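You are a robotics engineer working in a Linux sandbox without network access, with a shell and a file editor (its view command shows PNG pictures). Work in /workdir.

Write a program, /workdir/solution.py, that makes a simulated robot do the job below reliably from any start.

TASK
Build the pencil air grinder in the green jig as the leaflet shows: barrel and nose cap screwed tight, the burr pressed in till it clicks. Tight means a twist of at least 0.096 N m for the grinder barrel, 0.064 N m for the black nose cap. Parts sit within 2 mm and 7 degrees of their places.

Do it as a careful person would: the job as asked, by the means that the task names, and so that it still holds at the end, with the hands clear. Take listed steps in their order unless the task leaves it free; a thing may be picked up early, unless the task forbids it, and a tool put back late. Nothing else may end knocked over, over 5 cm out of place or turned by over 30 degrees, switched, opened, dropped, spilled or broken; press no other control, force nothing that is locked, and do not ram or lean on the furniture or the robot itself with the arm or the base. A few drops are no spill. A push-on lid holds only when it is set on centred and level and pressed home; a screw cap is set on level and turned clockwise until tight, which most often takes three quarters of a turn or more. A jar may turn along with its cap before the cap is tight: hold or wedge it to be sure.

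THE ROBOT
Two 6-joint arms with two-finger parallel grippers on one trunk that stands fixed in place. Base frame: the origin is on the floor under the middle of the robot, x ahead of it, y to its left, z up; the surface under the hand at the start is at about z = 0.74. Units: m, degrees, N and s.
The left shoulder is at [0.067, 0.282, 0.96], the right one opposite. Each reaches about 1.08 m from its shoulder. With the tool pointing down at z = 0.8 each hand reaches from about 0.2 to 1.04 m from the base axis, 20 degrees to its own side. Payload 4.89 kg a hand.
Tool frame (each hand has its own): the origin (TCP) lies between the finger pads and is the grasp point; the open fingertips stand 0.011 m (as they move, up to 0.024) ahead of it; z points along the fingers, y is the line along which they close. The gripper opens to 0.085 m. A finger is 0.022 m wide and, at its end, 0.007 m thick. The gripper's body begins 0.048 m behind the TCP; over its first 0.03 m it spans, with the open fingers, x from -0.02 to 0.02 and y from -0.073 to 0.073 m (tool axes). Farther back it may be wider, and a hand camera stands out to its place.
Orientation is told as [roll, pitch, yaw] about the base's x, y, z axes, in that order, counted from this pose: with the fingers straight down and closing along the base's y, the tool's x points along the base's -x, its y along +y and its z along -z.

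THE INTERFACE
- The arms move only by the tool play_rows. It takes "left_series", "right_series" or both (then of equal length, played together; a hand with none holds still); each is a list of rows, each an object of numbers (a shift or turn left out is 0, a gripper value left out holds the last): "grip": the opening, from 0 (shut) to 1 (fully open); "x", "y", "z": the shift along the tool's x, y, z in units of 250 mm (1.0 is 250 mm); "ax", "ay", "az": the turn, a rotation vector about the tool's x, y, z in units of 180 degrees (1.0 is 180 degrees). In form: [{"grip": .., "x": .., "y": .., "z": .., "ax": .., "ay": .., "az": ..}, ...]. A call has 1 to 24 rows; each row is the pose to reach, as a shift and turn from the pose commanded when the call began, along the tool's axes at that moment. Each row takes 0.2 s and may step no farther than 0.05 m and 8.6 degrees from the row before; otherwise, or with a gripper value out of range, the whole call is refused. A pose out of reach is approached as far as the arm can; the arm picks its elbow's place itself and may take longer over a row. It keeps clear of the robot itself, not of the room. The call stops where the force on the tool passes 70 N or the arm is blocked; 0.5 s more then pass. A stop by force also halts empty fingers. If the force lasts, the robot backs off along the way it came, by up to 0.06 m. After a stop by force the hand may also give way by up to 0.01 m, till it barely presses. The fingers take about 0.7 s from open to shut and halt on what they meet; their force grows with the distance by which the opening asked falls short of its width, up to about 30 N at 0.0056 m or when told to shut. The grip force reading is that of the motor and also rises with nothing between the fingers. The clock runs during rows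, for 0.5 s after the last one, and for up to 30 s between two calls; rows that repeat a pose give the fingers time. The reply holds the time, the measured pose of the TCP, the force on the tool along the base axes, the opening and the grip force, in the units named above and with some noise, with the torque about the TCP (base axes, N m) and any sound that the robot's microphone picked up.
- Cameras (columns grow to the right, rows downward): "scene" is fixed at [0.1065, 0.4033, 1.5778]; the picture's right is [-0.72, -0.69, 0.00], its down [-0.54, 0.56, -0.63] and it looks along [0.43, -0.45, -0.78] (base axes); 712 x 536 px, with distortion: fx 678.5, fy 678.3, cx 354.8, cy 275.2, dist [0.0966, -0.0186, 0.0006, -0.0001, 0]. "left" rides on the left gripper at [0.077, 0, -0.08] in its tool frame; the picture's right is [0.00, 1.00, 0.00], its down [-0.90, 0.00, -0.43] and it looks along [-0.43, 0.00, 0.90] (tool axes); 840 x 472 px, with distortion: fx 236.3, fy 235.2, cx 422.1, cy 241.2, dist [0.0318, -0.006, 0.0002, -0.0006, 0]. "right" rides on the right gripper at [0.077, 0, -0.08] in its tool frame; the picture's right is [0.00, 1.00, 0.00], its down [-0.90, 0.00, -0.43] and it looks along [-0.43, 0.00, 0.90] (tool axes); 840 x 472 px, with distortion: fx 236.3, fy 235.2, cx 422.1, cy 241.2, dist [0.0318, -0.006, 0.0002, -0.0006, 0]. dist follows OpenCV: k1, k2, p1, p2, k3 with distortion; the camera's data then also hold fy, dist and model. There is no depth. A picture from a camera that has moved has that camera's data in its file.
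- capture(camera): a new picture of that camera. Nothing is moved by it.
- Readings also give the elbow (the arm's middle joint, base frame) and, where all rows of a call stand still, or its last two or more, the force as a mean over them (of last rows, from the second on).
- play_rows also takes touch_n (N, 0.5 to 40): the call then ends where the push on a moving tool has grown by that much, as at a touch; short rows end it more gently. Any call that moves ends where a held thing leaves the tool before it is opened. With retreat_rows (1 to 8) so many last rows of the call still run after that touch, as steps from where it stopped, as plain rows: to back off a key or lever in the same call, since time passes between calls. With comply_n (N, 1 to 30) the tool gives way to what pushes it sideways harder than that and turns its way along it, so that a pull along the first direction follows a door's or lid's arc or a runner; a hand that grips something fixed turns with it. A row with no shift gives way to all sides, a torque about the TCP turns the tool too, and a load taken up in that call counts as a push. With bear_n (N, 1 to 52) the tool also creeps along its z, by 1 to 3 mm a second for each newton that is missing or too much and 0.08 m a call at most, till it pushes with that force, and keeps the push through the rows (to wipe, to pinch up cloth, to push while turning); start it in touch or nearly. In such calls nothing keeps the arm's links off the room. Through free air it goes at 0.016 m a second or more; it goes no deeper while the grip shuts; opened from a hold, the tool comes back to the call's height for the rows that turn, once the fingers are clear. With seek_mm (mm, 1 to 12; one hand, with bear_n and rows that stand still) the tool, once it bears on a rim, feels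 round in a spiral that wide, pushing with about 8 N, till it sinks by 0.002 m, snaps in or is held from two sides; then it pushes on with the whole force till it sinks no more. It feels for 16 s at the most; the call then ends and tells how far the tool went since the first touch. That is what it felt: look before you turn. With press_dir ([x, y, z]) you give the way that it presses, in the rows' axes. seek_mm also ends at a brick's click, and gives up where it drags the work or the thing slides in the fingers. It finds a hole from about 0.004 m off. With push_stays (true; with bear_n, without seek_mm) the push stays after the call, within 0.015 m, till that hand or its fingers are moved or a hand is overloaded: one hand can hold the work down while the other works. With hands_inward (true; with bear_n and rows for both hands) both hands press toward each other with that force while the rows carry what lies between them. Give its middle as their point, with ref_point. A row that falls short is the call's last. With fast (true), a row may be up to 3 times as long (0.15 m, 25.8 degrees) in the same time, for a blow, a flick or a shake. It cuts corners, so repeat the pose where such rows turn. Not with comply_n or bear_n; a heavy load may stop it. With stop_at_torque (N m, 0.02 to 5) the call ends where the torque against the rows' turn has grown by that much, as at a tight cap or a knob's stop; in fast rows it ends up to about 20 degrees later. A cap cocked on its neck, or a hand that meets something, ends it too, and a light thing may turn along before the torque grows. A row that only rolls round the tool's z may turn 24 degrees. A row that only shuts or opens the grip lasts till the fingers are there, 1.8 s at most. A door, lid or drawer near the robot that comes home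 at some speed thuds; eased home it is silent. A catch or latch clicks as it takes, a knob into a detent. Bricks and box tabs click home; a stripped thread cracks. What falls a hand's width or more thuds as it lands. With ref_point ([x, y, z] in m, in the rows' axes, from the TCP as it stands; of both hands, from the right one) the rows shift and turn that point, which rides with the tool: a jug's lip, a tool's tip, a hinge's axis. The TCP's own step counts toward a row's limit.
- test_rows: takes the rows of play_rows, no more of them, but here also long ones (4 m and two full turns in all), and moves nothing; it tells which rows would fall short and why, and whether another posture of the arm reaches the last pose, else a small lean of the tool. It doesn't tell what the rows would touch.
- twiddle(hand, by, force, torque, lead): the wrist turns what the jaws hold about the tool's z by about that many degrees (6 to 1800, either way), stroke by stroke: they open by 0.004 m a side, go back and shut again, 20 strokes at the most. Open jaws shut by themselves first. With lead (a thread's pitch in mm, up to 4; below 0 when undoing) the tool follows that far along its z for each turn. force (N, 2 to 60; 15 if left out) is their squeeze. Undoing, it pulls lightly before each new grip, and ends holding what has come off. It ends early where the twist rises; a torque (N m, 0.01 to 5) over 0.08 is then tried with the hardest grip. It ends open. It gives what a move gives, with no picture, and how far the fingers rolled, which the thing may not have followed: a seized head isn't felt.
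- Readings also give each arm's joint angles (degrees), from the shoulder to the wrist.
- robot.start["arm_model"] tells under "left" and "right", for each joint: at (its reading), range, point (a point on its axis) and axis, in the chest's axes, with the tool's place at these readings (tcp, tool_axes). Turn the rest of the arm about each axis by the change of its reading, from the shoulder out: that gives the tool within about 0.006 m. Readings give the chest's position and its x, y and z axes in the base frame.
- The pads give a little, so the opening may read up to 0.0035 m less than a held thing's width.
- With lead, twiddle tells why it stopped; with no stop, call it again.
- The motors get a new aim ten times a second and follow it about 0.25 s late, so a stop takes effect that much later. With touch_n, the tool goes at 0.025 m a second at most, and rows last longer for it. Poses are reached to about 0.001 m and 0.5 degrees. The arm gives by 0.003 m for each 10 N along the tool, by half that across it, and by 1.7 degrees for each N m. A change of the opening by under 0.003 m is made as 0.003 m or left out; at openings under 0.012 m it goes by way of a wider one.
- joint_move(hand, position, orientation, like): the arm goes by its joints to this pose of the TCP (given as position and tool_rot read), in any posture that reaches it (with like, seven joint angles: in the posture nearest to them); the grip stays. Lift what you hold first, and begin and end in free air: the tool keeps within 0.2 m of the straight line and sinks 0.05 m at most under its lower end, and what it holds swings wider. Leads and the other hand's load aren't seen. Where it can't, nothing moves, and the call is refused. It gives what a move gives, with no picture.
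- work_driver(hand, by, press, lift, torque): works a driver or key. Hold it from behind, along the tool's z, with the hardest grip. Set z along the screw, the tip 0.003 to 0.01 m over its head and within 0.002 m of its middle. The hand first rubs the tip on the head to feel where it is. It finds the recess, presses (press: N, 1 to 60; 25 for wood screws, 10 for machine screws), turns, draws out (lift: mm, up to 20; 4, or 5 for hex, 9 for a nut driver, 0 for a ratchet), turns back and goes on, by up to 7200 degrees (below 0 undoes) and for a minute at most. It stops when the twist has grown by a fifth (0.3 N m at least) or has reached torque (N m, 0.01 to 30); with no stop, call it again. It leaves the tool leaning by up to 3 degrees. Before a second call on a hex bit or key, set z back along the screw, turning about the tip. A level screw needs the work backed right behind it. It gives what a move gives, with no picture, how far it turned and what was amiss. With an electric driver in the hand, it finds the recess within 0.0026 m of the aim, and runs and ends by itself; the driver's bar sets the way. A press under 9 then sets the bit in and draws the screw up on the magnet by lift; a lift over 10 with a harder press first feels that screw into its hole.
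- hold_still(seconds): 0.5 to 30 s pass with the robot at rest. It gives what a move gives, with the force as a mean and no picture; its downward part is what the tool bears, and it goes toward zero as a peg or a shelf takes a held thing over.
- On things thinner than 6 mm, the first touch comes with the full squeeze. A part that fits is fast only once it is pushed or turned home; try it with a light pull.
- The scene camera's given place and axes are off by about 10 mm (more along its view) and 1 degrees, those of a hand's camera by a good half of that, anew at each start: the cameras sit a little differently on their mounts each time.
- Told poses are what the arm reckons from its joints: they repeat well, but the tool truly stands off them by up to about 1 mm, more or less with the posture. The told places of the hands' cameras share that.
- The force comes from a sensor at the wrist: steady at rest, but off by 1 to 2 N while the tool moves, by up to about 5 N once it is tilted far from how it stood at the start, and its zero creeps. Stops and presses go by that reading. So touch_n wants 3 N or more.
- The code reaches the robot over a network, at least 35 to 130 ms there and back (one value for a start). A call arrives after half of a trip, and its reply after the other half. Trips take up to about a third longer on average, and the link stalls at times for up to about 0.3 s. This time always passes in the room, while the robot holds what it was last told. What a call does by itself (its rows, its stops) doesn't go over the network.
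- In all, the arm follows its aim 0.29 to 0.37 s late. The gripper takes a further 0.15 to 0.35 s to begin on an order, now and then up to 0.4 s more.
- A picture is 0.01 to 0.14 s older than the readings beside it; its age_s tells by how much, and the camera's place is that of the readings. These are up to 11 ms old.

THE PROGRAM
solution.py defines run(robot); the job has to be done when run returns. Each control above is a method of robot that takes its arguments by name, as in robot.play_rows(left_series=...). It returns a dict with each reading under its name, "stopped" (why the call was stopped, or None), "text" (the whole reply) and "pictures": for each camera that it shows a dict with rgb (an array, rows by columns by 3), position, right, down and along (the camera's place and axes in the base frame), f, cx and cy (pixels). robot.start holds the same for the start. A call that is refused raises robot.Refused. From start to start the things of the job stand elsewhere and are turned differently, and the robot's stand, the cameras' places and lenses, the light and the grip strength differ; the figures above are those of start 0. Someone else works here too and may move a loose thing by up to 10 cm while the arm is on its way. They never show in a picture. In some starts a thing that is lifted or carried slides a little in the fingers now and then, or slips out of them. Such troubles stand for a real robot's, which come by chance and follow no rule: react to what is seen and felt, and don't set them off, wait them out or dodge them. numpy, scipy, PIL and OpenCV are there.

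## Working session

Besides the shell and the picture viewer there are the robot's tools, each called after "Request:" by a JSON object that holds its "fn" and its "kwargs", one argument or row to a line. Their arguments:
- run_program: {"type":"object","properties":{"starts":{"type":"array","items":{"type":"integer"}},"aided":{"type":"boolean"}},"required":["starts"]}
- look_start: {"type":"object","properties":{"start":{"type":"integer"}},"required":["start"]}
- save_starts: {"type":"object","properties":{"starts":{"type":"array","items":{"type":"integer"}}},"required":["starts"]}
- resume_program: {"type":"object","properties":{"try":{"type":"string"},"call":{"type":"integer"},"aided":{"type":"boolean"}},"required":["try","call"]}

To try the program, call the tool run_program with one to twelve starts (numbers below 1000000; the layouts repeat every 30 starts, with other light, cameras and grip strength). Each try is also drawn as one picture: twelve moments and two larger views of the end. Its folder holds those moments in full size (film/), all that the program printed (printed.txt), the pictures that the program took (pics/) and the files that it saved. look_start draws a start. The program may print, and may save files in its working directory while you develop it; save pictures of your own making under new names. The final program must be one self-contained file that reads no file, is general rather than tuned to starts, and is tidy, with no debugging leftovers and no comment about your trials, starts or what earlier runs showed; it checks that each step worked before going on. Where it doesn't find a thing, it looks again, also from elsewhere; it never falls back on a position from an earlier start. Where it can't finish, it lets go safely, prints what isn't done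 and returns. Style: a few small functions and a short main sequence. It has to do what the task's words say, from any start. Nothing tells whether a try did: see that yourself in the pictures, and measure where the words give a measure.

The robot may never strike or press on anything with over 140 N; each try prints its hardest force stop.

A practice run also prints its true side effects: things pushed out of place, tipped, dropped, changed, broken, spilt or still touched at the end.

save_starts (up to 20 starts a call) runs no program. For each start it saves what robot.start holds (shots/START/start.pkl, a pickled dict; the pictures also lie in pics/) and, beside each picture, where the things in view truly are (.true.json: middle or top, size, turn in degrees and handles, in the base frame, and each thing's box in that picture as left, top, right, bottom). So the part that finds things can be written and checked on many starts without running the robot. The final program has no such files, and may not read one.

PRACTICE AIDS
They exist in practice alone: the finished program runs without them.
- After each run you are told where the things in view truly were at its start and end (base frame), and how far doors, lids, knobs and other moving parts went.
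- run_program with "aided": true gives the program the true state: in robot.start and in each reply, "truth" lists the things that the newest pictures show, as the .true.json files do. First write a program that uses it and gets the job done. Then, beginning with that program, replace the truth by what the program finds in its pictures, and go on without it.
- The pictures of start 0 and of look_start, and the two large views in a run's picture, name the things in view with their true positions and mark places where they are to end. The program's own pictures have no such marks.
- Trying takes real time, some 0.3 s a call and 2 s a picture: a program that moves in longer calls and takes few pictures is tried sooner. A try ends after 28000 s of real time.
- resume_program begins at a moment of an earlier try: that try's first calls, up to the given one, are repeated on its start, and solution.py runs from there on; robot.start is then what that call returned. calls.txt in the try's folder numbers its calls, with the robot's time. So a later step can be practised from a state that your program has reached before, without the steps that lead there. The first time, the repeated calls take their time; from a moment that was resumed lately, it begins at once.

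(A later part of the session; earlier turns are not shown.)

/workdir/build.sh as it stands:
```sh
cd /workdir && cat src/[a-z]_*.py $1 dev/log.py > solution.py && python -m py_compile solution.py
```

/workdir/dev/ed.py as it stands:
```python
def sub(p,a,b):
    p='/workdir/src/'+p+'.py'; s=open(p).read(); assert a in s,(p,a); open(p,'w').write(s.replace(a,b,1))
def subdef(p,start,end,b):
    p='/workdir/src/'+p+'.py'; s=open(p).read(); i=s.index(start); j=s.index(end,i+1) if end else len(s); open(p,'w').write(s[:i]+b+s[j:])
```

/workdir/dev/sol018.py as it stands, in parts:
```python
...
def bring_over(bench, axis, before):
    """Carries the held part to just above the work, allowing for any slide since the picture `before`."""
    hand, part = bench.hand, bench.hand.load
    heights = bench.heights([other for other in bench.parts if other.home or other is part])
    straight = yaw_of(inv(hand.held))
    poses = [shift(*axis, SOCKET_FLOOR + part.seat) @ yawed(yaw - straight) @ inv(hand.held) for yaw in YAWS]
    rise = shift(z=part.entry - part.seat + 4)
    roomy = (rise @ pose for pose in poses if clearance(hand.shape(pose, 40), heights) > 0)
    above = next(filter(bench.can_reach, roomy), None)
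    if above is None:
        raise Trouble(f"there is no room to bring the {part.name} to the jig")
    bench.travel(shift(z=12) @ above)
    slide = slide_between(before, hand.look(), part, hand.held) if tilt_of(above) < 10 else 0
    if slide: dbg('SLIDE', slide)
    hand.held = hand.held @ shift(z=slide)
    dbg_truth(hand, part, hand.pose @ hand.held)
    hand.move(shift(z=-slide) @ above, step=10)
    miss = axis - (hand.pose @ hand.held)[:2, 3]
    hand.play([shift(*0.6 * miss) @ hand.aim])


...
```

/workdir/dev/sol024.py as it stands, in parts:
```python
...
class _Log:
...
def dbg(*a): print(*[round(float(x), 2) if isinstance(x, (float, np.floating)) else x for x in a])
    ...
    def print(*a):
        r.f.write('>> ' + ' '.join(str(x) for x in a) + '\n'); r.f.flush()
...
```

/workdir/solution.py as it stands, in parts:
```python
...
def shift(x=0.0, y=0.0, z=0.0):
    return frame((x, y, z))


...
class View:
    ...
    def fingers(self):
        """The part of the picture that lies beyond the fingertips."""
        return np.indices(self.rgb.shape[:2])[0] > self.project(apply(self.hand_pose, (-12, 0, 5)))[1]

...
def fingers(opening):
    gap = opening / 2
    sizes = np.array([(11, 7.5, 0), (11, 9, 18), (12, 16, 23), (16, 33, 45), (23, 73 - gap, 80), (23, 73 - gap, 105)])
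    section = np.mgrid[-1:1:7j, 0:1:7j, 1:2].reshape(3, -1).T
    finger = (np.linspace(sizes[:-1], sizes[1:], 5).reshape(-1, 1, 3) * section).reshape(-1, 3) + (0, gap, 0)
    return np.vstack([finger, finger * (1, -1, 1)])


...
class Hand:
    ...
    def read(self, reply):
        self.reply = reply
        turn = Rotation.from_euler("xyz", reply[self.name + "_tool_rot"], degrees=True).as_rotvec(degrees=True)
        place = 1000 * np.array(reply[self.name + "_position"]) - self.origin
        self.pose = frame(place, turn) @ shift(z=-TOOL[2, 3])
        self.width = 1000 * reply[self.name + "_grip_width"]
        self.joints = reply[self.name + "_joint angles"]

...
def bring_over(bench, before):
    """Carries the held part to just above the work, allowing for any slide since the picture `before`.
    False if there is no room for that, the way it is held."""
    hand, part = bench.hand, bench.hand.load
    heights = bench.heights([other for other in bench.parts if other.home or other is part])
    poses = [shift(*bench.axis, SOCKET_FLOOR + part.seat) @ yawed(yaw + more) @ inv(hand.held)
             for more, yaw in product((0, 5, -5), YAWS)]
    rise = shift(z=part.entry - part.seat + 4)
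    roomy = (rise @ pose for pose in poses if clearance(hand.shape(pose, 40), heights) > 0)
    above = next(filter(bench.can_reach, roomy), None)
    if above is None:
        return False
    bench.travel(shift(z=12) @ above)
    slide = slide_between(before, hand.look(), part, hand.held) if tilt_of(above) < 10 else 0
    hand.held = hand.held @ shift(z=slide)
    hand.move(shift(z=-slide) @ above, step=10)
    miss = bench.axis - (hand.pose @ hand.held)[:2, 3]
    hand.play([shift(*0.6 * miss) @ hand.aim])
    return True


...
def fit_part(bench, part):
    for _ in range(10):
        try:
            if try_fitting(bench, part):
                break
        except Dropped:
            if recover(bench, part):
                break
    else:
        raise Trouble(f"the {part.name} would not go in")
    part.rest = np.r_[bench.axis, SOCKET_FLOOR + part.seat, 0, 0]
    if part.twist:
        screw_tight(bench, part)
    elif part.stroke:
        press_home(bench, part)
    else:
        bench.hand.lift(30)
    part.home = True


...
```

Request:
{"fn": "run_program", "kwargs": {
  "starts": [150,151,152,153,154,155,156,157,158,159,160,161]
}}

```text
start 150: the program ran to its end; ended at 816 s after 348 calls; force stops 0; side effects: none; picture: runs/025_start150/film.png
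truly, at the start (base frame, m): inlet stem middle [0.544, 0.066, 0.772], turned -69.0 degrees; green seal middle [0.452, 0.257, 0.763], turned -58.0 degrees; ribbed throttle sleeve middle [0.532, 0.241, 0.771], turned -58.0 degrees; green seal middle [0.51, 0.163, 0.763], turned -58.0 degrees; red end plate middle [0.653, 0.056, 0.747], turned -12.0 degrees; vaned rotor middle [0.561, 0.194, 0.793], turned -58.0 degrees; brass liner middle [0.503, 0.288, 0.775], turned -58.0 degrees; blue-sealed bearing middle [0.451, -0.027, 0.765], turned -108.0 degrees; white silencer middle [0.508, -0.046, 0.768], turned -108.0 degrees; grinder barrel middle [0.475, -0.15, 0.797], turned -108.0 degrees; black nose cap middle [0.417, -0.132, 0.769], turned -108.0 degrees; golden burr middle [0.435, -0.079, 0.772], turned -108.0 degrees; right parts board middle [0.463, -0.089, 0.752], turned -108.0 degrees; left parts board middle [0.506, 0.225, 0.752], turned -58.0 degrees; leaflet middle [0.854, -0.045, 0.873], turned -86.0 degrees
truly, at the end (base frame, m): inlet stem middle [0.598, 0.025, 0.788], turned -35.0 degrees; green seal middle [0.598, 0.025, 0.787], turned -59.0 degrees; ribbed throttle sleeve middle [0.598, 0.025, 0.799], turned -59.0 degrees; green seal middle [0.598, 0.025, 0.811], turned -65.0 degrees; red end plate middle [0.598, 0.025, 0.822], turned -18.0 degrees; vaned rotor middle [0.598, 0.025, 0.861], turned -65.0 degrees; brass liner middle [0.598, 0.025, 0.843], turned -64.0 degrees; blue-sealed bearing middle [0.598, 0.025, 0.861], turned -114.0 degrees; white silencer middle [0.598, 0.025, 0.872], turned -109.0 degrees; grinder barrel middle [0.598, 0.025, 0.85], turned -114.0 degrees; black nose cap middle [0.598, 0.025, 0.889], turned -110.0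 degrees; golden burr middle [0.598, 0.025, 0.909], turned -108.0 degrees; left parts board middle [0.506, 0.225, 0.752], turned -59.0 degrees; right parts board middle [0.463, -0.089, 0.752], turned -108.0 degrees
The grinder is built.

start 151: the program ran to its end; ended at 805 s after 343 calls; force stops 0; side effects: none; picture: runs/025_start151/film.png
truly, at the start (base frame, m): inlet stem middle [0.703, 0.099, 0.772], turned 20.0 degrees; green seal middle [0.461, 0.178, 0.763], turned -85.0 degrees; ribbed throttle sleeve middle [0.526, 0.129, 0.771], turned -85.0 degrees; green seal middle [0.471, 0.069, 0.763], turned -85.0 degrees; red end plate middle [0.699, 0.293, 0.747], turned -155.0 degrees; vaned rotor middle [0.531, 0.074, 0.793], turned -85.0 degrees; brass liner middle [0.521, 0.184, 0.775], turned -85.0 degrees; blue-sealed bearing middle [0.627, -0.163, 0.765], turned -74.0 degrees; white silencer middle [0.684, -0.147, 0.768], turned -74.0 degrees; grinder barrel middle [0.714, -0.252, 0.797], turned -74.0 degrees; black nose cap middle [0.657, -0.269, 0.769], turned -74.0 degrees; golden burr middle [0.642, -0.216, 0.772], turned -74.0 degrees; right parts board middle [0.671, -0.208, 0.752], turned -74.0 degrees; left parts board middle [0.496, 0.126, 0.752], turned -85.0 degrees; leaflet middle [0.896, 0.038, 0.873], turned -80.0 degrees
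truly, at the end (base frame, m): inlet stem middle [0.598, 0.025, 0.788], turned 27.0 degrees; green seal middle [0.598, 0.025, 0.787], turned -82.0 degrees; ribbed throttle sleeve middle [0.598, 0.025, 0.799], turned -59.0 degrees; green seal middle [0.598, 0.025, 0.811], turned -83.0 degrees; red end plate middle [0.598, 0.025, 0.822], turned -160.0 degrees; vaned rotor middle [0.598, 0.025, 0.861], turned -90.0 degrees; brass liner middle [0.598, 0.025, 0.843], turned -90.0 degrees; blue-sealed bearing middle [0.598, 0.025, 0.861], turned -78.0 degrees; white silencer middle [0.598, 0.025, 0.872], turned -78.0 degrees; grinder barrel middle [0.598, 0.025, 0.85], turned -79.0 degrees; black nose cap middle [0.598, 0.025, 0.889], turned -75.0 degrees; golden burr middle [0.598, 0.025, 0.909], turned -72.0 degrees; left parts board middle [0.496, 0.126, 0.752], turned -85.0 degrees; right parts board middle [0.671, -0.208, 0.752], turned -74.0 degrees
The grinder is built.

start 152: the program ran to its end; ended at 796 s after 332 calls; force stops 0; side effects: none; picture: runs/025_start152/film.png
truly, at the start (base frame, m): inlet stem middle [0.707, 0.007, 0.772], turned -149.0 degrees; green seal middle [0.641, 0.212, 0.763], turned -127.0 degrees; ribbed throttle sleeve middle [0.655, 0.132, 0.771], turned -127.0 degrees; green seal middle [0.574, 0.125, 0.763], turned -127.0 degrees; red end plate middle [0.584, -0.023, 0.747], turned 131.0 degrees; vaned rotor middle [0.622, 0.088, 0.793], turned -127.0 degrees; brass liner middle [0.689, 0.176, 0.775], turned -127.0 degrees; blue-sealed bearing middle [0.517, -0.179, 0.765], turned -90.0 degrees; white silencer middle [0.577, -0.179, 0.768], turned -90.0 degrees; grinder barrel middle [0.578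, -0.289, 0.797], turned -90.0 degrees; black nose cap middle [0.518, -0.289, 0.769], turned -90.0 degrees; golden burr middle [0.518, -0.234, 0.772], turned -90.0 degrees; right parts board middle [0.548, -0.234, 0.752], turned -90.0 degrees; left parts board middle [0.632, 0.15, 0.752], turned -127.0 degrees
truly, at the end (base frame, m): inlet stem middle [0.648, -0.075, 0.788], turned -153.0 degrees; green seal middle [0.648, -0.075, 0.787], turned -131.0 degrees; ribbed throttle sleeve middle [0.648, -0.075, 0.799], turned -131.0 degrees; green seal middle [0.648, -0.075, 0.811], turned -131.0 degrees; red end plate middle [0.648, -0.075, 0.822], turned 127.0 degrees; vaned rotor middle [0.648, -0.075, 0.861], turned -131.0 degrees; brass liner middle [0.648, -0.075, 0.843], turned -132.0 degrees; blue-sealed bearing middle [0.648, -0.075, 0.861], turned -69.0 degrees; white silencer middle [0.648, -0.075, 0.872], turned -93.0 degrees; grinder barrel middle [0.648, -0.075, 0.85], turned -93.0 degrees; black nose cap middle [0.648, -0.075, 0.889], turned -90.0 degrees; golden burr middle [0.648, -0.075, 0.909], turned -89.0 degrees; right parts board middle [0.548, -0.234, 0.752], turned -90.0 degrees; left parts board middle [0.632, 0.15, 0.752], turned -127.0 degrees
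The grinder is built.

start 153: the program ran to its end; ended at 813 s after 343 calls; force stops 0; side effects: none; picture: runs/025_start153/film.png
truly, at the start (base frame, m): inlet stem middle [0.68, 0.089, 0.772], turned 101.0 degrees; green seal middle [0.575, 0.265, 0.763], turned -99.0 degrees; ribbed throttle sleeve middle [0.626, 0.202, 0.771], turned -99.0 degrees; green seal middle [0.558, 0.157, 0.763], turned -99.0 degrees; red end plate middle [0.495, 0.143, 0.747], turned 135.0 degrees; vaned rotor middle [0.617, 0.147, 0.793], turned -99.0 degrees; brass liner middle [0.635, 0.256, 0.775], turned -99.0 degrees; blue-sealed bearing middle [0.524, -0.134, 0.765], turned -93.0 degrees; white silencer middle [0.584, -0.137, 0.768], turned -93.0 degrees; grinder barrel middle [0.579, -0.247, 0.797], turned -93.0 degrees; black nose cap middle [0.519, -0.244, 0.769], turned -93.0 degrees; golden burr middle [0.521, -0.189, 0.772], turned -93.0 degrees; left parts board middle [0.596, 0.206, 0.752], turned -99.0 degrees; right parts board middle [0.551, -0.19, 0.752], turned -93.0 degrees; leaflet middle [0.871, -0.017, 0.873], turned -100.0 degrees
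truly, at the end (base frame, m): inlet stem middle [0.598, -0.025, 0.788], turned 147.0 degrees; green seal middle [0.598, -0.026, 0.787], turned -96.0 degrees; ribbed throttle sleeve middle [0.598, -0.025, 0.799], turned -125.0 degrees; green seal middle [0.598, -0.025, 0.811], turned -104.0 degrees; red end plate middle [0.598, -0.025, 0.822], turned 129.0 degrees; vaned rotor middle [0.598, -0.025, 0.861], turned -98.0 degrees; brass liner middle [0.598, -0.025, 0.843], turned -102.0 degrees; blue-sealed bearing middle [0.598, -0.025, 0.861], turned -95.0 degrees; white silencer middle [0.598, -0.025, 0.872], turned -95.0 degrees; grinder barrel middle [0.598, -0.025, 0.85], turned -95.0 degrees; black nose cap middle [0.598, -0.025, 0.889], turned -94.0 degrees; golden burr middle [0.598, -0.025, 0.909], turned -93.0 degrees; right parts board middle [0.551, -0.19, 0.752], turned -93.0 degrees; left parts board middle [0.596, 0.206, 0.752], turned -99.0 degrees
The grinder is built.

start 154: the program ran to its end; ended at 869 s after 353 calls; force stops 0; side effects: none; picture: runs/025_start154/film.png
truly, at the start (base frame, m): inlet stem middle [0.736, -0.193, 0.772], turned 97.0 degrees; green seal middle [0.454, 0.21, 0.763], turned -54.0 degrees; ribbed throttle sleeve middle [0.535, 0.2, 0.771], turned -54.0 degrees; green seal middle [0.518, 0.12, 0.763], turned -54.0 degrees; red end plate middle [0.488, 0.099, 0.747], turned 69.0 degrees; vaned rotor middle [0.567, 0.155, 0.793], turned -54.0 degrees; brass liner middle [0.503, 0.245, 0.775], turned -54.0 degrees; blue-sealed bearing middle [0.51, -0.082, 0.765], turned -101.0 degrees; white silencer middle [0.569, -0.093, 0.768], turned -101.0 degrees; grinder barrel middle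 [0.548, -0.201, 0.797], turned -101.0 degrees; black nose cap middle [0.489, -0.189, 0.769], turned -101.0 degrees; golden burr middle [0.5, -0.136, 0.772], turned -101.0 degrees; left parts board middle [0.511, 0.182, 0.752], turned -54.0 degrees; right parts board middle [0.529, -0.141, 0.752], turned -101.0 degrees
truly, at the end (base frame, m): inlet stem middle [0.648, 0.025, 0.788], turned 147.0 degrees; green seal middle [0.648, 0.025, 0.787], turned -52.0 degrees; ribbed throttle sleeve middle [0.648, 0.025, 0.799], turned -61.0 degrees; green seal middle [0.648, 0.025, 0.811], turned -61.0 degrees; red end plate middle [0.648, 0.025, 0.822], turned -164.0 degrees; vaned rotor middle [0.648, 0.025, 0.861], turned -58.0 degrees; brass liner middle [0.648, 0.025, 0.843], turned -58.0 degrees; blue-sealed bearing middle [0.648, 0.025, 0.861], turned -107.0 degrees; white silencer middle [0.648, 0.025, 0.872], turned -107.0 degrees; grinder barrel middle [0.648, 0.025, 0.85], turned -107.0 degrees; black nose cap middle [0.648, 0.025, 0.889], turned -93.0 degrees; golden burr middle [0.648, 0.025, 0.909], turned -104.0 degrees; left parts board middle [0.511, 0.182, 0.752], turned -54.0 degrees; right parts board middle [0.529, -0.141, 0.752], turned -101.0 degrees
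The grinder is built.

start 155: the program ran to its end; ended at 841 s after 353 calls; force stops 0; side effects: none; picture: runs/025_start155/film.png
truly, at the start (base frame, m): inlet stem middle [0.816, -0.218, 0.772], turned 147.0 degrees; green seal middle [0.714, 0.264, 0.763], turned -86.0 degrees; ribbed throttle sleeve middle [0.778, 0.214, 0.771], turned -86.0 degrees; green seal middle [0.722, 0.154, 0.763], turned -86.0 degrees; red end plate middle [0.609, 0.042, 0.747], turned 155.0 degrees; vaned rotor middle [0.782, 0.159, 0.793], turned -86.0 degrees; brass liner middle [0.774, 0.269, 0.775], turned -86.0 degrees; blue-sealed bearing middle [0.618, -0.137, 0.765], turned -82.0 degrees; white silencer middle [0.677, -0.129, 0.768], turned -82.0 degrees; grinder barrel middle [0.693, -0.237, 0.797], turned -82.0 degrees; black nose cap middle [0.634, -0.246, 0.769], turned -82.0 degrees; golden burr middle [0.626, -0.192, 0.772], turned -82.0 degrees; right parts board middle [0.655, -0.187, 0.752], turned -82.0 degrees; left parts board middle [0.748, 0.211, 0.752], turned -86.0 degrees
truly, at the end (base frame, m): inlet stem middle [0.698, 0.025, 0.788], turned 149.0 degrees; green seal middle [0.698, 0.025, 0.787], turned -90.0 degrees; ribbed throttle sleeve middle [0.698, 0.025, 0.799], turned -53.0 degrees; green seal middle [0.698, 0.026, 0.811], turned -90.0 degrees; red end plate middle [0.698, 0.025, 0.822], turned 152.0 degrees; vaned rotor middle [0.698, 0.025, 0.861], turned -90.0 degrees; brass liner middle [0.698, 0.025, 0.843], turned -90.0 degrees; blue-sealed bearing middle [0.698, 0.025, 0.861], turned -90.0 degrees; white silencer middle [0.698, 0.025, 0.872], turned -90.0 degrees; grinder barrel middle [0.698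, 0.025, 0.85], turned -87.0 degrees; black nose cap middle [0.698, 0.025, 0.889], turned -81.0 degrees; golden burr middle [0.698, 0.025, 0.909], turned -81.0 degrees; right parts board middle [0.655, -0.187, 0.752], turned -82.0 degrees
The grinder is built.

start 156: the program ran to its end; ended at 911 s after 379 calls; force stops 0; side effects: none; picture: runs/025_start156/film.png
truly, at the start (base frame, m): inlet stem middle [0.615, -0.165, 0.75], turned 80.0 degrees; green seal middle [0.492, 0.282, 0.763], turned -114.0 degrees; ribbed throttle sleeve middle [0.524, 0.208, 0.771], turned -114.0 degrees; green seal middle [0.447, 0.182, 0.763], turned -114.0 degrees; red end plate middle [0.66, 0.296, 0.747], turned 172.0 degrees; vaned rotor middle [0.502, 0.157, 0.793], turned -114.0 degrees; brass liner middle [0.546, 0.258, 0.775], turned -114.0 degrees; blue-sealed bearing middle [0.472, -0.129, 0.765], turned -94.0 degrees; white silencer middle [0.532, -0.133, 0.768], turned -94.0 degrees; grinder barrel middle [0.525, -0.243, 0.797], turned -94.0 degrees; black nose cap middle [0.465, -0.239, 0.769], turned -94.0 degrees; golden burr middle [0.469, -0.184, 0.772], turned -94.0 degrees; right parts board middle [0.499, -0.186, 0.752], turned -94.0 degrees; left parts board middle [0.497, 0.22, 0.752], turned -114.0 degrees; leaflet middle [0.752, -0.071, 0.873], turned -90.0 degrees
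truly, at the end (base frame, m): inlet stem middle [0.548, 0.025, 0.788], turned 148.0 degrees; green seal middle [0.548, 0.025, 0.787], turned -117.0 degrees; ribbed throttle sleeve middle [0.548, 0.025, 0.799], turned -125.0 degrees; green seal middle [0.548, 0.025, 0.811], turned -118.0 degrees; red end plate middle [0.548, 0.025, 0.822], turned 167.0 degrees; vaned rotor middle [0.547, 0.025, 0.861], turned -128.0 degrees; brass liner middle [0.547, 0.025, 0.843], turned -119.0 degrees; blue-sealed bearing middle [0.548, 0.025, 0.861], turned -98.0 degrees; white silencer middle [0.548, 0.025, 0.872], turned -98.0 degrees; grinder barrel middle [0.548, 0.025, 0.85], turned -98.0 degrees; black nose cap middle [0.548, 0.025, 0.889], turned -94.0 degrees; golden burr middle [0.547, 0.025, 0.909], turned -94.0 degrees; left parts board middle [0.497, 0.22, 0.752], turned -114.0 degrees; right parts board middle [0.499, -0.186, 0.752], turned -94.0 degrees
The grinder is built.

start 157: the program ran to its end; ended at 917 s after 390 calls; force stops 0; side effects: none; picture: runs/025_start157/film.png
truly, at the start (base frame, m): inlet stem middle [0.717, -0.045, 0.75], turned 57.0 degrees; green seal middle [0.561, 0.178, 0.763], turned -63.0 degrees; ribbed throttle sleeve middle [0.64, 0.156, 0.771], turned -63.0 degrees; green seal middle [0.611, 0.08, 0.763], turned -63.0 degrees; red end plate middle [0.834, 0.115, 0.747], turned 72.0 degrees; vaned rotor middle [0.664, 0.107, 0.793], turned -63.0 degrees; brass liner middle [0.615, 0.205, 0.775], turned -63.0 degrees; blue-sealed bearing middle [0.771, -0.121, 0.765], turned -122.0 degrees; white silencer middle [0.822, -0.153, 0.768], turned -122.0 degrees; grinder barrel middle [0.763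, -0.246, 0.797], turned -122.0 degrees; black nose cap middle [0.712, -0.214, 0.769], turned -122.0 degrees; golden burr middle [0.742, -0.167, 0.772], turned -122.0 degrees; left parts board middle [0.613, 0.142, 0.752], turned -63.0 degrees; right parts board middle [0.767, -0.184, 0.752], turned -122.0 degrees
truly, at the end (base frame, m): inlet stem middle [0.748, 0.025, 0.788], turned 27.0 degrees; green seal middle [0.748, 0.025, 0.787], turned -69.0 degrees; ribbed throttle sleeve middle [0.748, 0.025, 0.799], turned -54.0 degrees; green seal middle [0.748, 0.025, 0.811], turned -70.0 degrees; red end plate middle [0.748, 0.025, 0.822], turned 63.0 degrees; vaned rotor middle [0.748, 0.025, 0.861], turned -70.0 degrees; brass liner middle [0.748, 0.025, 0.843], turned -70.0 degrees; blue-sealed bearing middle [0.748, 0.025, 0.861], turned -129.0 degrees; white silencer middle [0.748, 0.025, 0.872], turned -129.0 degrees; grinder barrel middle [0.748, 0.025, 0.85], turned -128.0 degrees; black nose cap middle [0.748, 0.025, 0.889], turned -124.0 degrees; golden burr middle [0.748, 0.025, 0.909], turned -118.0 degrees; left parts board middle [0.613, 0.142, 0.752], turned -63.0 degrees
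The grinder is built.

start 158: the program ran to its end; ended at 797 s after 338 calls; force stops 0; side effects: none; picture: runs/025_start158/film.png
truly, at the start (base frame, m): inlet stem middle [0.7, 0.086, 0.772], turned 58.0 degrees; green seal middle [0.643, 0.284, 0.763], turned -123.0 degrees; ribbed throttle sleeve middle [0.663, 0.205, 0.771], turned -123.0 degrees; green seal middle [0.583, 0.192, 0.763], turned -123.0 degrees; red end plate middle [0.528, -0.033, 0.747], turned -8.0 degrees; vaned rotor middle [0.633, 0.159, 0.793], turned -123.0 degrees; brass liner middle [0.693, 0.251, 0.775], turned -123.0 degrees; blue-sealed bearing middle [0.425, -0.136, 0.765], turned -62.0 degrees; white silencer middle [0.478, -0.108, 0.768], turned -62.0 degrees; grinder barrel middle [0.53, -0.206, 0.797], turned -62.0 degrees; black nose cap middle [0.477, -0.234, 0.769], turned -62.0 degrees; golden burr middle [0.451, -0.185, 0.772], turned -62.0 degrees; right parts board middle [0.478, -0.171, 0.752], turned -62.0 degrees; left parts board middle [0.638, 0.221, 0.752], turned -123.0 degrees; leaflet middle [0.873, -0.085, 0.873], turned -97.0 degrees
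truly, at the end (base frame, m): inlet stem middle [0.598, -0.025, 0.788], turned 89.0 degrees; green seal middle [0.598, -0.025, 0.787], turned -120.0 degrees; ribbed throttle sleeve middle [0.598, -0.025, 0.799], turned -113.0 degrees; green seal middle [0.598, -0.025, 0.811], turned -121.0 degrees; red end plate middle [0.598, -0.025, 0.822], turned -6.0 degrees; vaned rotor middle [0.598, -0.025, 0.861], turned -121.0 degrees; brass liner middle [0.598, -0.025, 0.843], turned -122.0 degrees; blue-sealed bearing middle [0.598, -0.025, 0.861], turned -60.0 degrees; white silencer middle [0.598, -0.025, 0.872], turned -60.0 degrees; grinder barrel middle [0.598, -0.025, 0.85], turned -60.0 degrees; black nose cap middle [0.598, -0.025, 0.889], turned -60.0 degrees; golden burr middle [0.598, -0.025, 0.909], turned -62.0 degrees; right parts board middle [0.478, -0.171, 0.752], turned -62.0 degrees; left parts board middle [0.638, 0.221, 0.752], turned -123.0 degrees
The grinder is built.

start 159: the program ran to its end; ended at 869 s after 366 calls; force stops 0; side effects: none; picture: runs/025_start159/film.png
truly, at the start (base frame, m): inlet stem middle [0.752, -0.324, 0.772], turned -171.0 degrees; green seal middle [0.573, 0.181, 0.763], turned -119.0 degrees; ribbed throttle sleeve middle [0.598, 0.104, 0.771], turned -119.0 degrees; green seal middle [0.519, 0.085, 0.763], turned -119.0 degrees; red end plate middle [0.622, 0.196, 0.747], turned -4.0 degrees; vaned rotor middle [0.571, 0.056, 0.793], turned -119.0 degrees; brass liner middle [0.625, 0.152, 0.775], turned -119.0 degrees; blue-sealed bearing middle [0.583, -0.167, 0.765], turned -105.0 degrees; white silencer middle [0.641, -0.183, 0.768], turned -105.0 degrees; grinder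 barrel middle [0.612, -0.289, 0.797], turned -105.0 degrees; black nose cap middle [0.554, -0.273, 0.769], turned -105.0 degrees; golden burr middle [0.569, -0.22, 0.772], turned -105.0 degrees; left parts board middle [0.572, 0.119, 0.752], turned -119.0 degrees; right parts board middle [0.598, -0.228, 0.752], turned -105.0 degrees
truly, at the end (base frame, m): inlet stem middle [0.698, -0.025, 0.788], turned -153.0 degrees; green seal middle [0.698, -0.025, 0.787], turned -116.0 degrees; ribbed throttle sleeve middle [0.698, -0.025, 0.799], turned -139.0 degrees; green seal middle [0.698, -0.025, 0.811], turned -124.0 degrees; red end plate middle [0.698, -0.025, 0.822], turned -72.0 degrees; vaned rotor middle [0.698, -0.025, 0.861], turned -122.0 degrees; brass liner middle [0.698, -0.025, 0.843], turned -126.0 degrees; blue-sealed bearing middle [0.698, -0.025, 0.861], turned -113.0 degrees; white silencer middle [0.698, -0.025, 0.872], turned -113.0 degrees; grinder barrel middle [0.698, -0.025, 0.85], turned -110.0 degrees; black nose cap middle [0.698, -0.025, 0.889], turned -107.0 degrees; golden burr middle [0.698, -0.025, 0.909], turned -106.0 degrees; right parts board middle [0.598, -0.228, 0.752], turned -105.0 degrees; left parts board middle [0.572, 0.119, 0.752], turned -119.0 degrees
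The grinder is built.

start 160: the program ran to its end; ended at 834 s after 359 calls; force stops 0; side effects: none; picture: runs/025_start160/film.png
truly, at the start (base frame, m): inlet stem middle [0.596, 0.013, 0.78], turned -116.0 degrees; green seal middle [0.58, 0.215, 0.763], turned -83.0 degrees; ribbed throttle sleeve middle [0.646, 0.168, 0.771], turned -83.0 degrees; green seal middle [0.594, 0.106, 0.763], turned -83.0 degrees; red end plate middle [0.516, 0.18, 0.747], turned -23.0 degrees; vaned rotor middle [0.654, 0.114, 0.793], turned -83.0 degrees; brass liner middle [0.639, 0.223, 0.775], turned -83.0 degrees; blue-sealed bearing middle [0.582, -0.164, 0.765], turned -81.0 degrees; white silencer middle [0.641, -0.155, 0.768], turned -81.0 degrees; grinder barrel middle [0.658, -0.263, 0.797], turned -81.0 degrees; black nose cap middle [0.599, -0.273, 0.769], turned -81.0 degrees; golden burr middle [0.591, -0.218, 0.772], turned -81.0 degrees; right parts board middle [0.62, -0.214, 0.752], turned -81.0 degrees; leaflet middle [0.825, -0.005, 0.873], turned -90.0 degrees; left parts board middle [0.617, 0.165, 0.752], turned -83.0 degrees
truly, at the end (base frame, m): inlet stem middle [0.598, -0.025, 0.788], turned -92.0 degrees; green seal middle [0.598, -0.025, 0.787], turned -88.0 degrees; ribbed throttle sleeve middle [0.598, -0.025, 0.799], turned -43.0 degrees; green seal middle [0.598, -0.026, 0.811], turned -86.0 degrees; red end plate middle [0.598, -0.025, 0.822], turned -38.0 degrees; vaned rotor middle [0.598, -0.025, 0.861], turned 164.0 degrees; brass liner middle [0.598, -0.025, 0.843], turned -87.0 degrees; blue-sealed bearing middle [0.598, -0.025, 0.861], turned -87.0 degrees; white silencer middle [0.598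, -0.025, 0.872], turned -87.0 degrees; grinder barrel middle [0.598, -0.025, 0.85], turned -86.0 degrees; black nose cap middle [0.598, -0.025, 0.889], turned -81.0 degrees; golden burr middle [0.598, -0.025, 0.909], turned -80.0 degrees; right parts board middle [0.62, -0.214, 0.752], turned -81.0 degrees; left parts board middle [0.617, 0.165, 0.752], turned -83.0 degrees
The grinder is built.

start 161: the program ran to its end; ended at 785 s after 342 calls; force stops 0; side effects: none; picture: runs/025_start161/film.png
truly, at the start (base frame, m): inlet stem middle [0.679, 0.114, 0.772], turned 106.0 degrees; green seal middle [0.7, 0.275, 0.763], turned -60.0 degrees; ribbed throttle sleeve middle [0.78, 0.258, 0.771], turned -60.0 degrees; green seal middle [0.756, 0.18, 0.763], turned -60.0 degrees; red end plate middle [0.873, -0.005, 0.747], turned 10.0 degrees; vaned rotor middle [0.807, 0.21, 0.793], turned -60.0 degrees; brass liner middle [0.752, 0.306, 0.775], turned -60.0 degrees; blue-sealed bearing middle [0.66, -0.121, 0.765], turned -124.0 degrees; white silencer middle [0.71, -0.154, 0.768], turned -124.0 degrees; grinder barrel middle [0.649, -0.246, 0.797], turned -124.0 degrees; black nose cap middle [0.599, -0.212, 0.769], turned -124.0 degrees; golden burr middle [0.63, -0.167, 0.772], turned -124.0 degrees; right parts board middle [0.655, -0.183, 0.752], turned -124.0 degrees; left parts board middle [0.754, 0.243, 0.752], turned -60.0 degrees
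truly, at the end (base frame, m): inlet stem middle [0.748, 0.025, 0.788], turned 147.0 degrees; green seal middle [0.748, 0.025, 0.787], turned -65.0 degrees; ribbed throttle sleeve middle [0.748, 0.026, 0.799], turned -57.0 degrees; green seal middle [0.748, 0.025, 0.811], turned -64.0 degrees; red end plate middle [0.748, 0.025, 0.822], turned 5.0 degrees; vaned rotor middle [0.748, 0.025, 0.861], turned -66.0 degrees; brass liner middle [0.748, 0.025, 0.843], turned -67.0 degrees; blue-sealed bearing middle [0.748, 0.025, 0.861], turned -132.0 degrees; white silencer middle [0.748, 0.025, 0.872], turned -132.0 degrees; grinder barrel middle [0.748, 0.025, 0.85], turned -129.0 degrees; black nose cap middle [0.748, 0.025, 0.889], turned -125.0 degrees; golden burr middle [0.748, 0.025, 0.909], turned -123.0 degrees; right parts board middle [0.655, -0.183, 0.752], turned -124.0 degrees
The grinder is built.
```

```bash
cd /workdir; ls runs/025_start160; head -5 runs/025_start160/calls.txt; grep -i twiddle runs/025_start160/calls.txt | cut -c1-300; grep -h twiddle runs/024_start135/trace.txt | cut -c1-500; grep -ho 'heard: [a-z ,]*' runs/02[0-4]*/trace.txt | sort | uniq -c
```

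```text
calls.txt
film
film.png
pics
printed.txt
solution.py
1 4.2 s play_rows
2 8.3 s play_rows
3 14.5 s play_rows
4 15.7 s play_rows
5 15.7 s capture
302 609.1 s twiddle
303 655.3 s twiddle
328 756.1 s twiddle
329 779.4 s twiddle
#374 twiddle hand=right by=1500 force=20 torque=0.16 lead=0.9 t732.5 r [749.3, 23.0, 886.8] [-0.1, -0.2, -129.9] F[-0.2, -0.4, -0.7] T[0.04, -0.04, 0.01] w31.3 g0.1 fingers rolled: 1030.0 | strokes: 7
>> twiddle 1030.0
#375 twiddle hand=right by=1500 force=20 torque=0.16 lead=0.9 t780.1 r [748.7, 24.1, 885.3] [-0.3, -0.1, 36.0] F[0.1, -0.7, -0.4] T[0.08, 0.01, 0.01] w31.3 g0.1 fingers rolled: 418.0 | strokes: 5 | stopped: the twist at the wrist rose to the torque asked for
>> twiddle 1448.0
#400 twiddle hand=right by=1500 force=20 torque=0.12 lead=0.9 t882.8 r [748.5, 24.3, 914.4] [-0.7, -0.2, -130.2] F[0.3, 0.1, -1.3] T[-0.03, 0.03, 0.01] w31.3 g0.0 fingers rolled: 1030.0 | strokes: 7
>> twiddle 1030.0
#401 twiddle hand=right by=1500 force=20 torque=0.12 lead=0.9 t905.9 r [747.6, 24.8, 914.5] [0.3, 0.1, 54.8] F[-0.4, -0.2, -0.8] T[0.03, -0.06, 0.02] w30.4 g0.1 fingers rolled: 38.0 | strokes: 2 | stopped: the twist at the wrist rose to the torque asked for
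>> twiddle 1068.0
     19 heard: snap
    112 heard: thud
      6 heard: thud 
      3 heard: thud, thud
```

View /workdir/runs/025_start160/film.png

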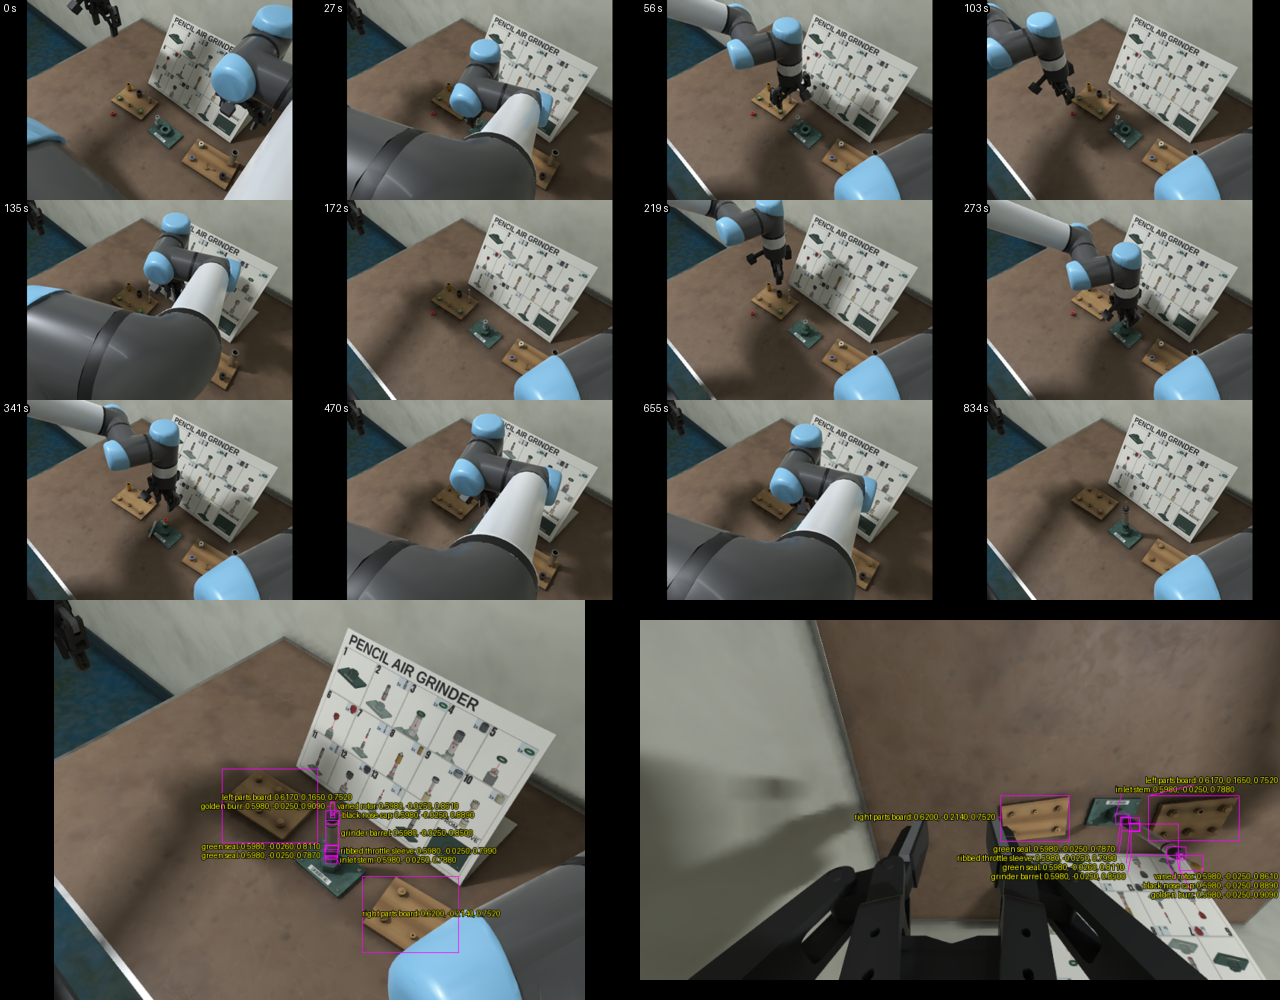

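```bash
cd /workdir && python - <<'E'
exec(open('/workdir/dev/ed.py').read())
sub('h_handle','''        except Dropped:
            dbg('DROPPED')
''','''        except Dropped as mishap:
            dbg('DROPPED')
            print(f"Mishap: {mishap}.")
''')
sub('h_handle','''    hand.held = hand.held @ shift(z=slide)
''','''    if slide:
        print(f"Mishap: the {part.name} slid {-slide:.0f} mm in the fingers.")
    hand.held = hand.held @ shift(z=slide)
''')
E
sh build.sh && cp solution.py dev/sol026.py
```

```text
(no output)
```

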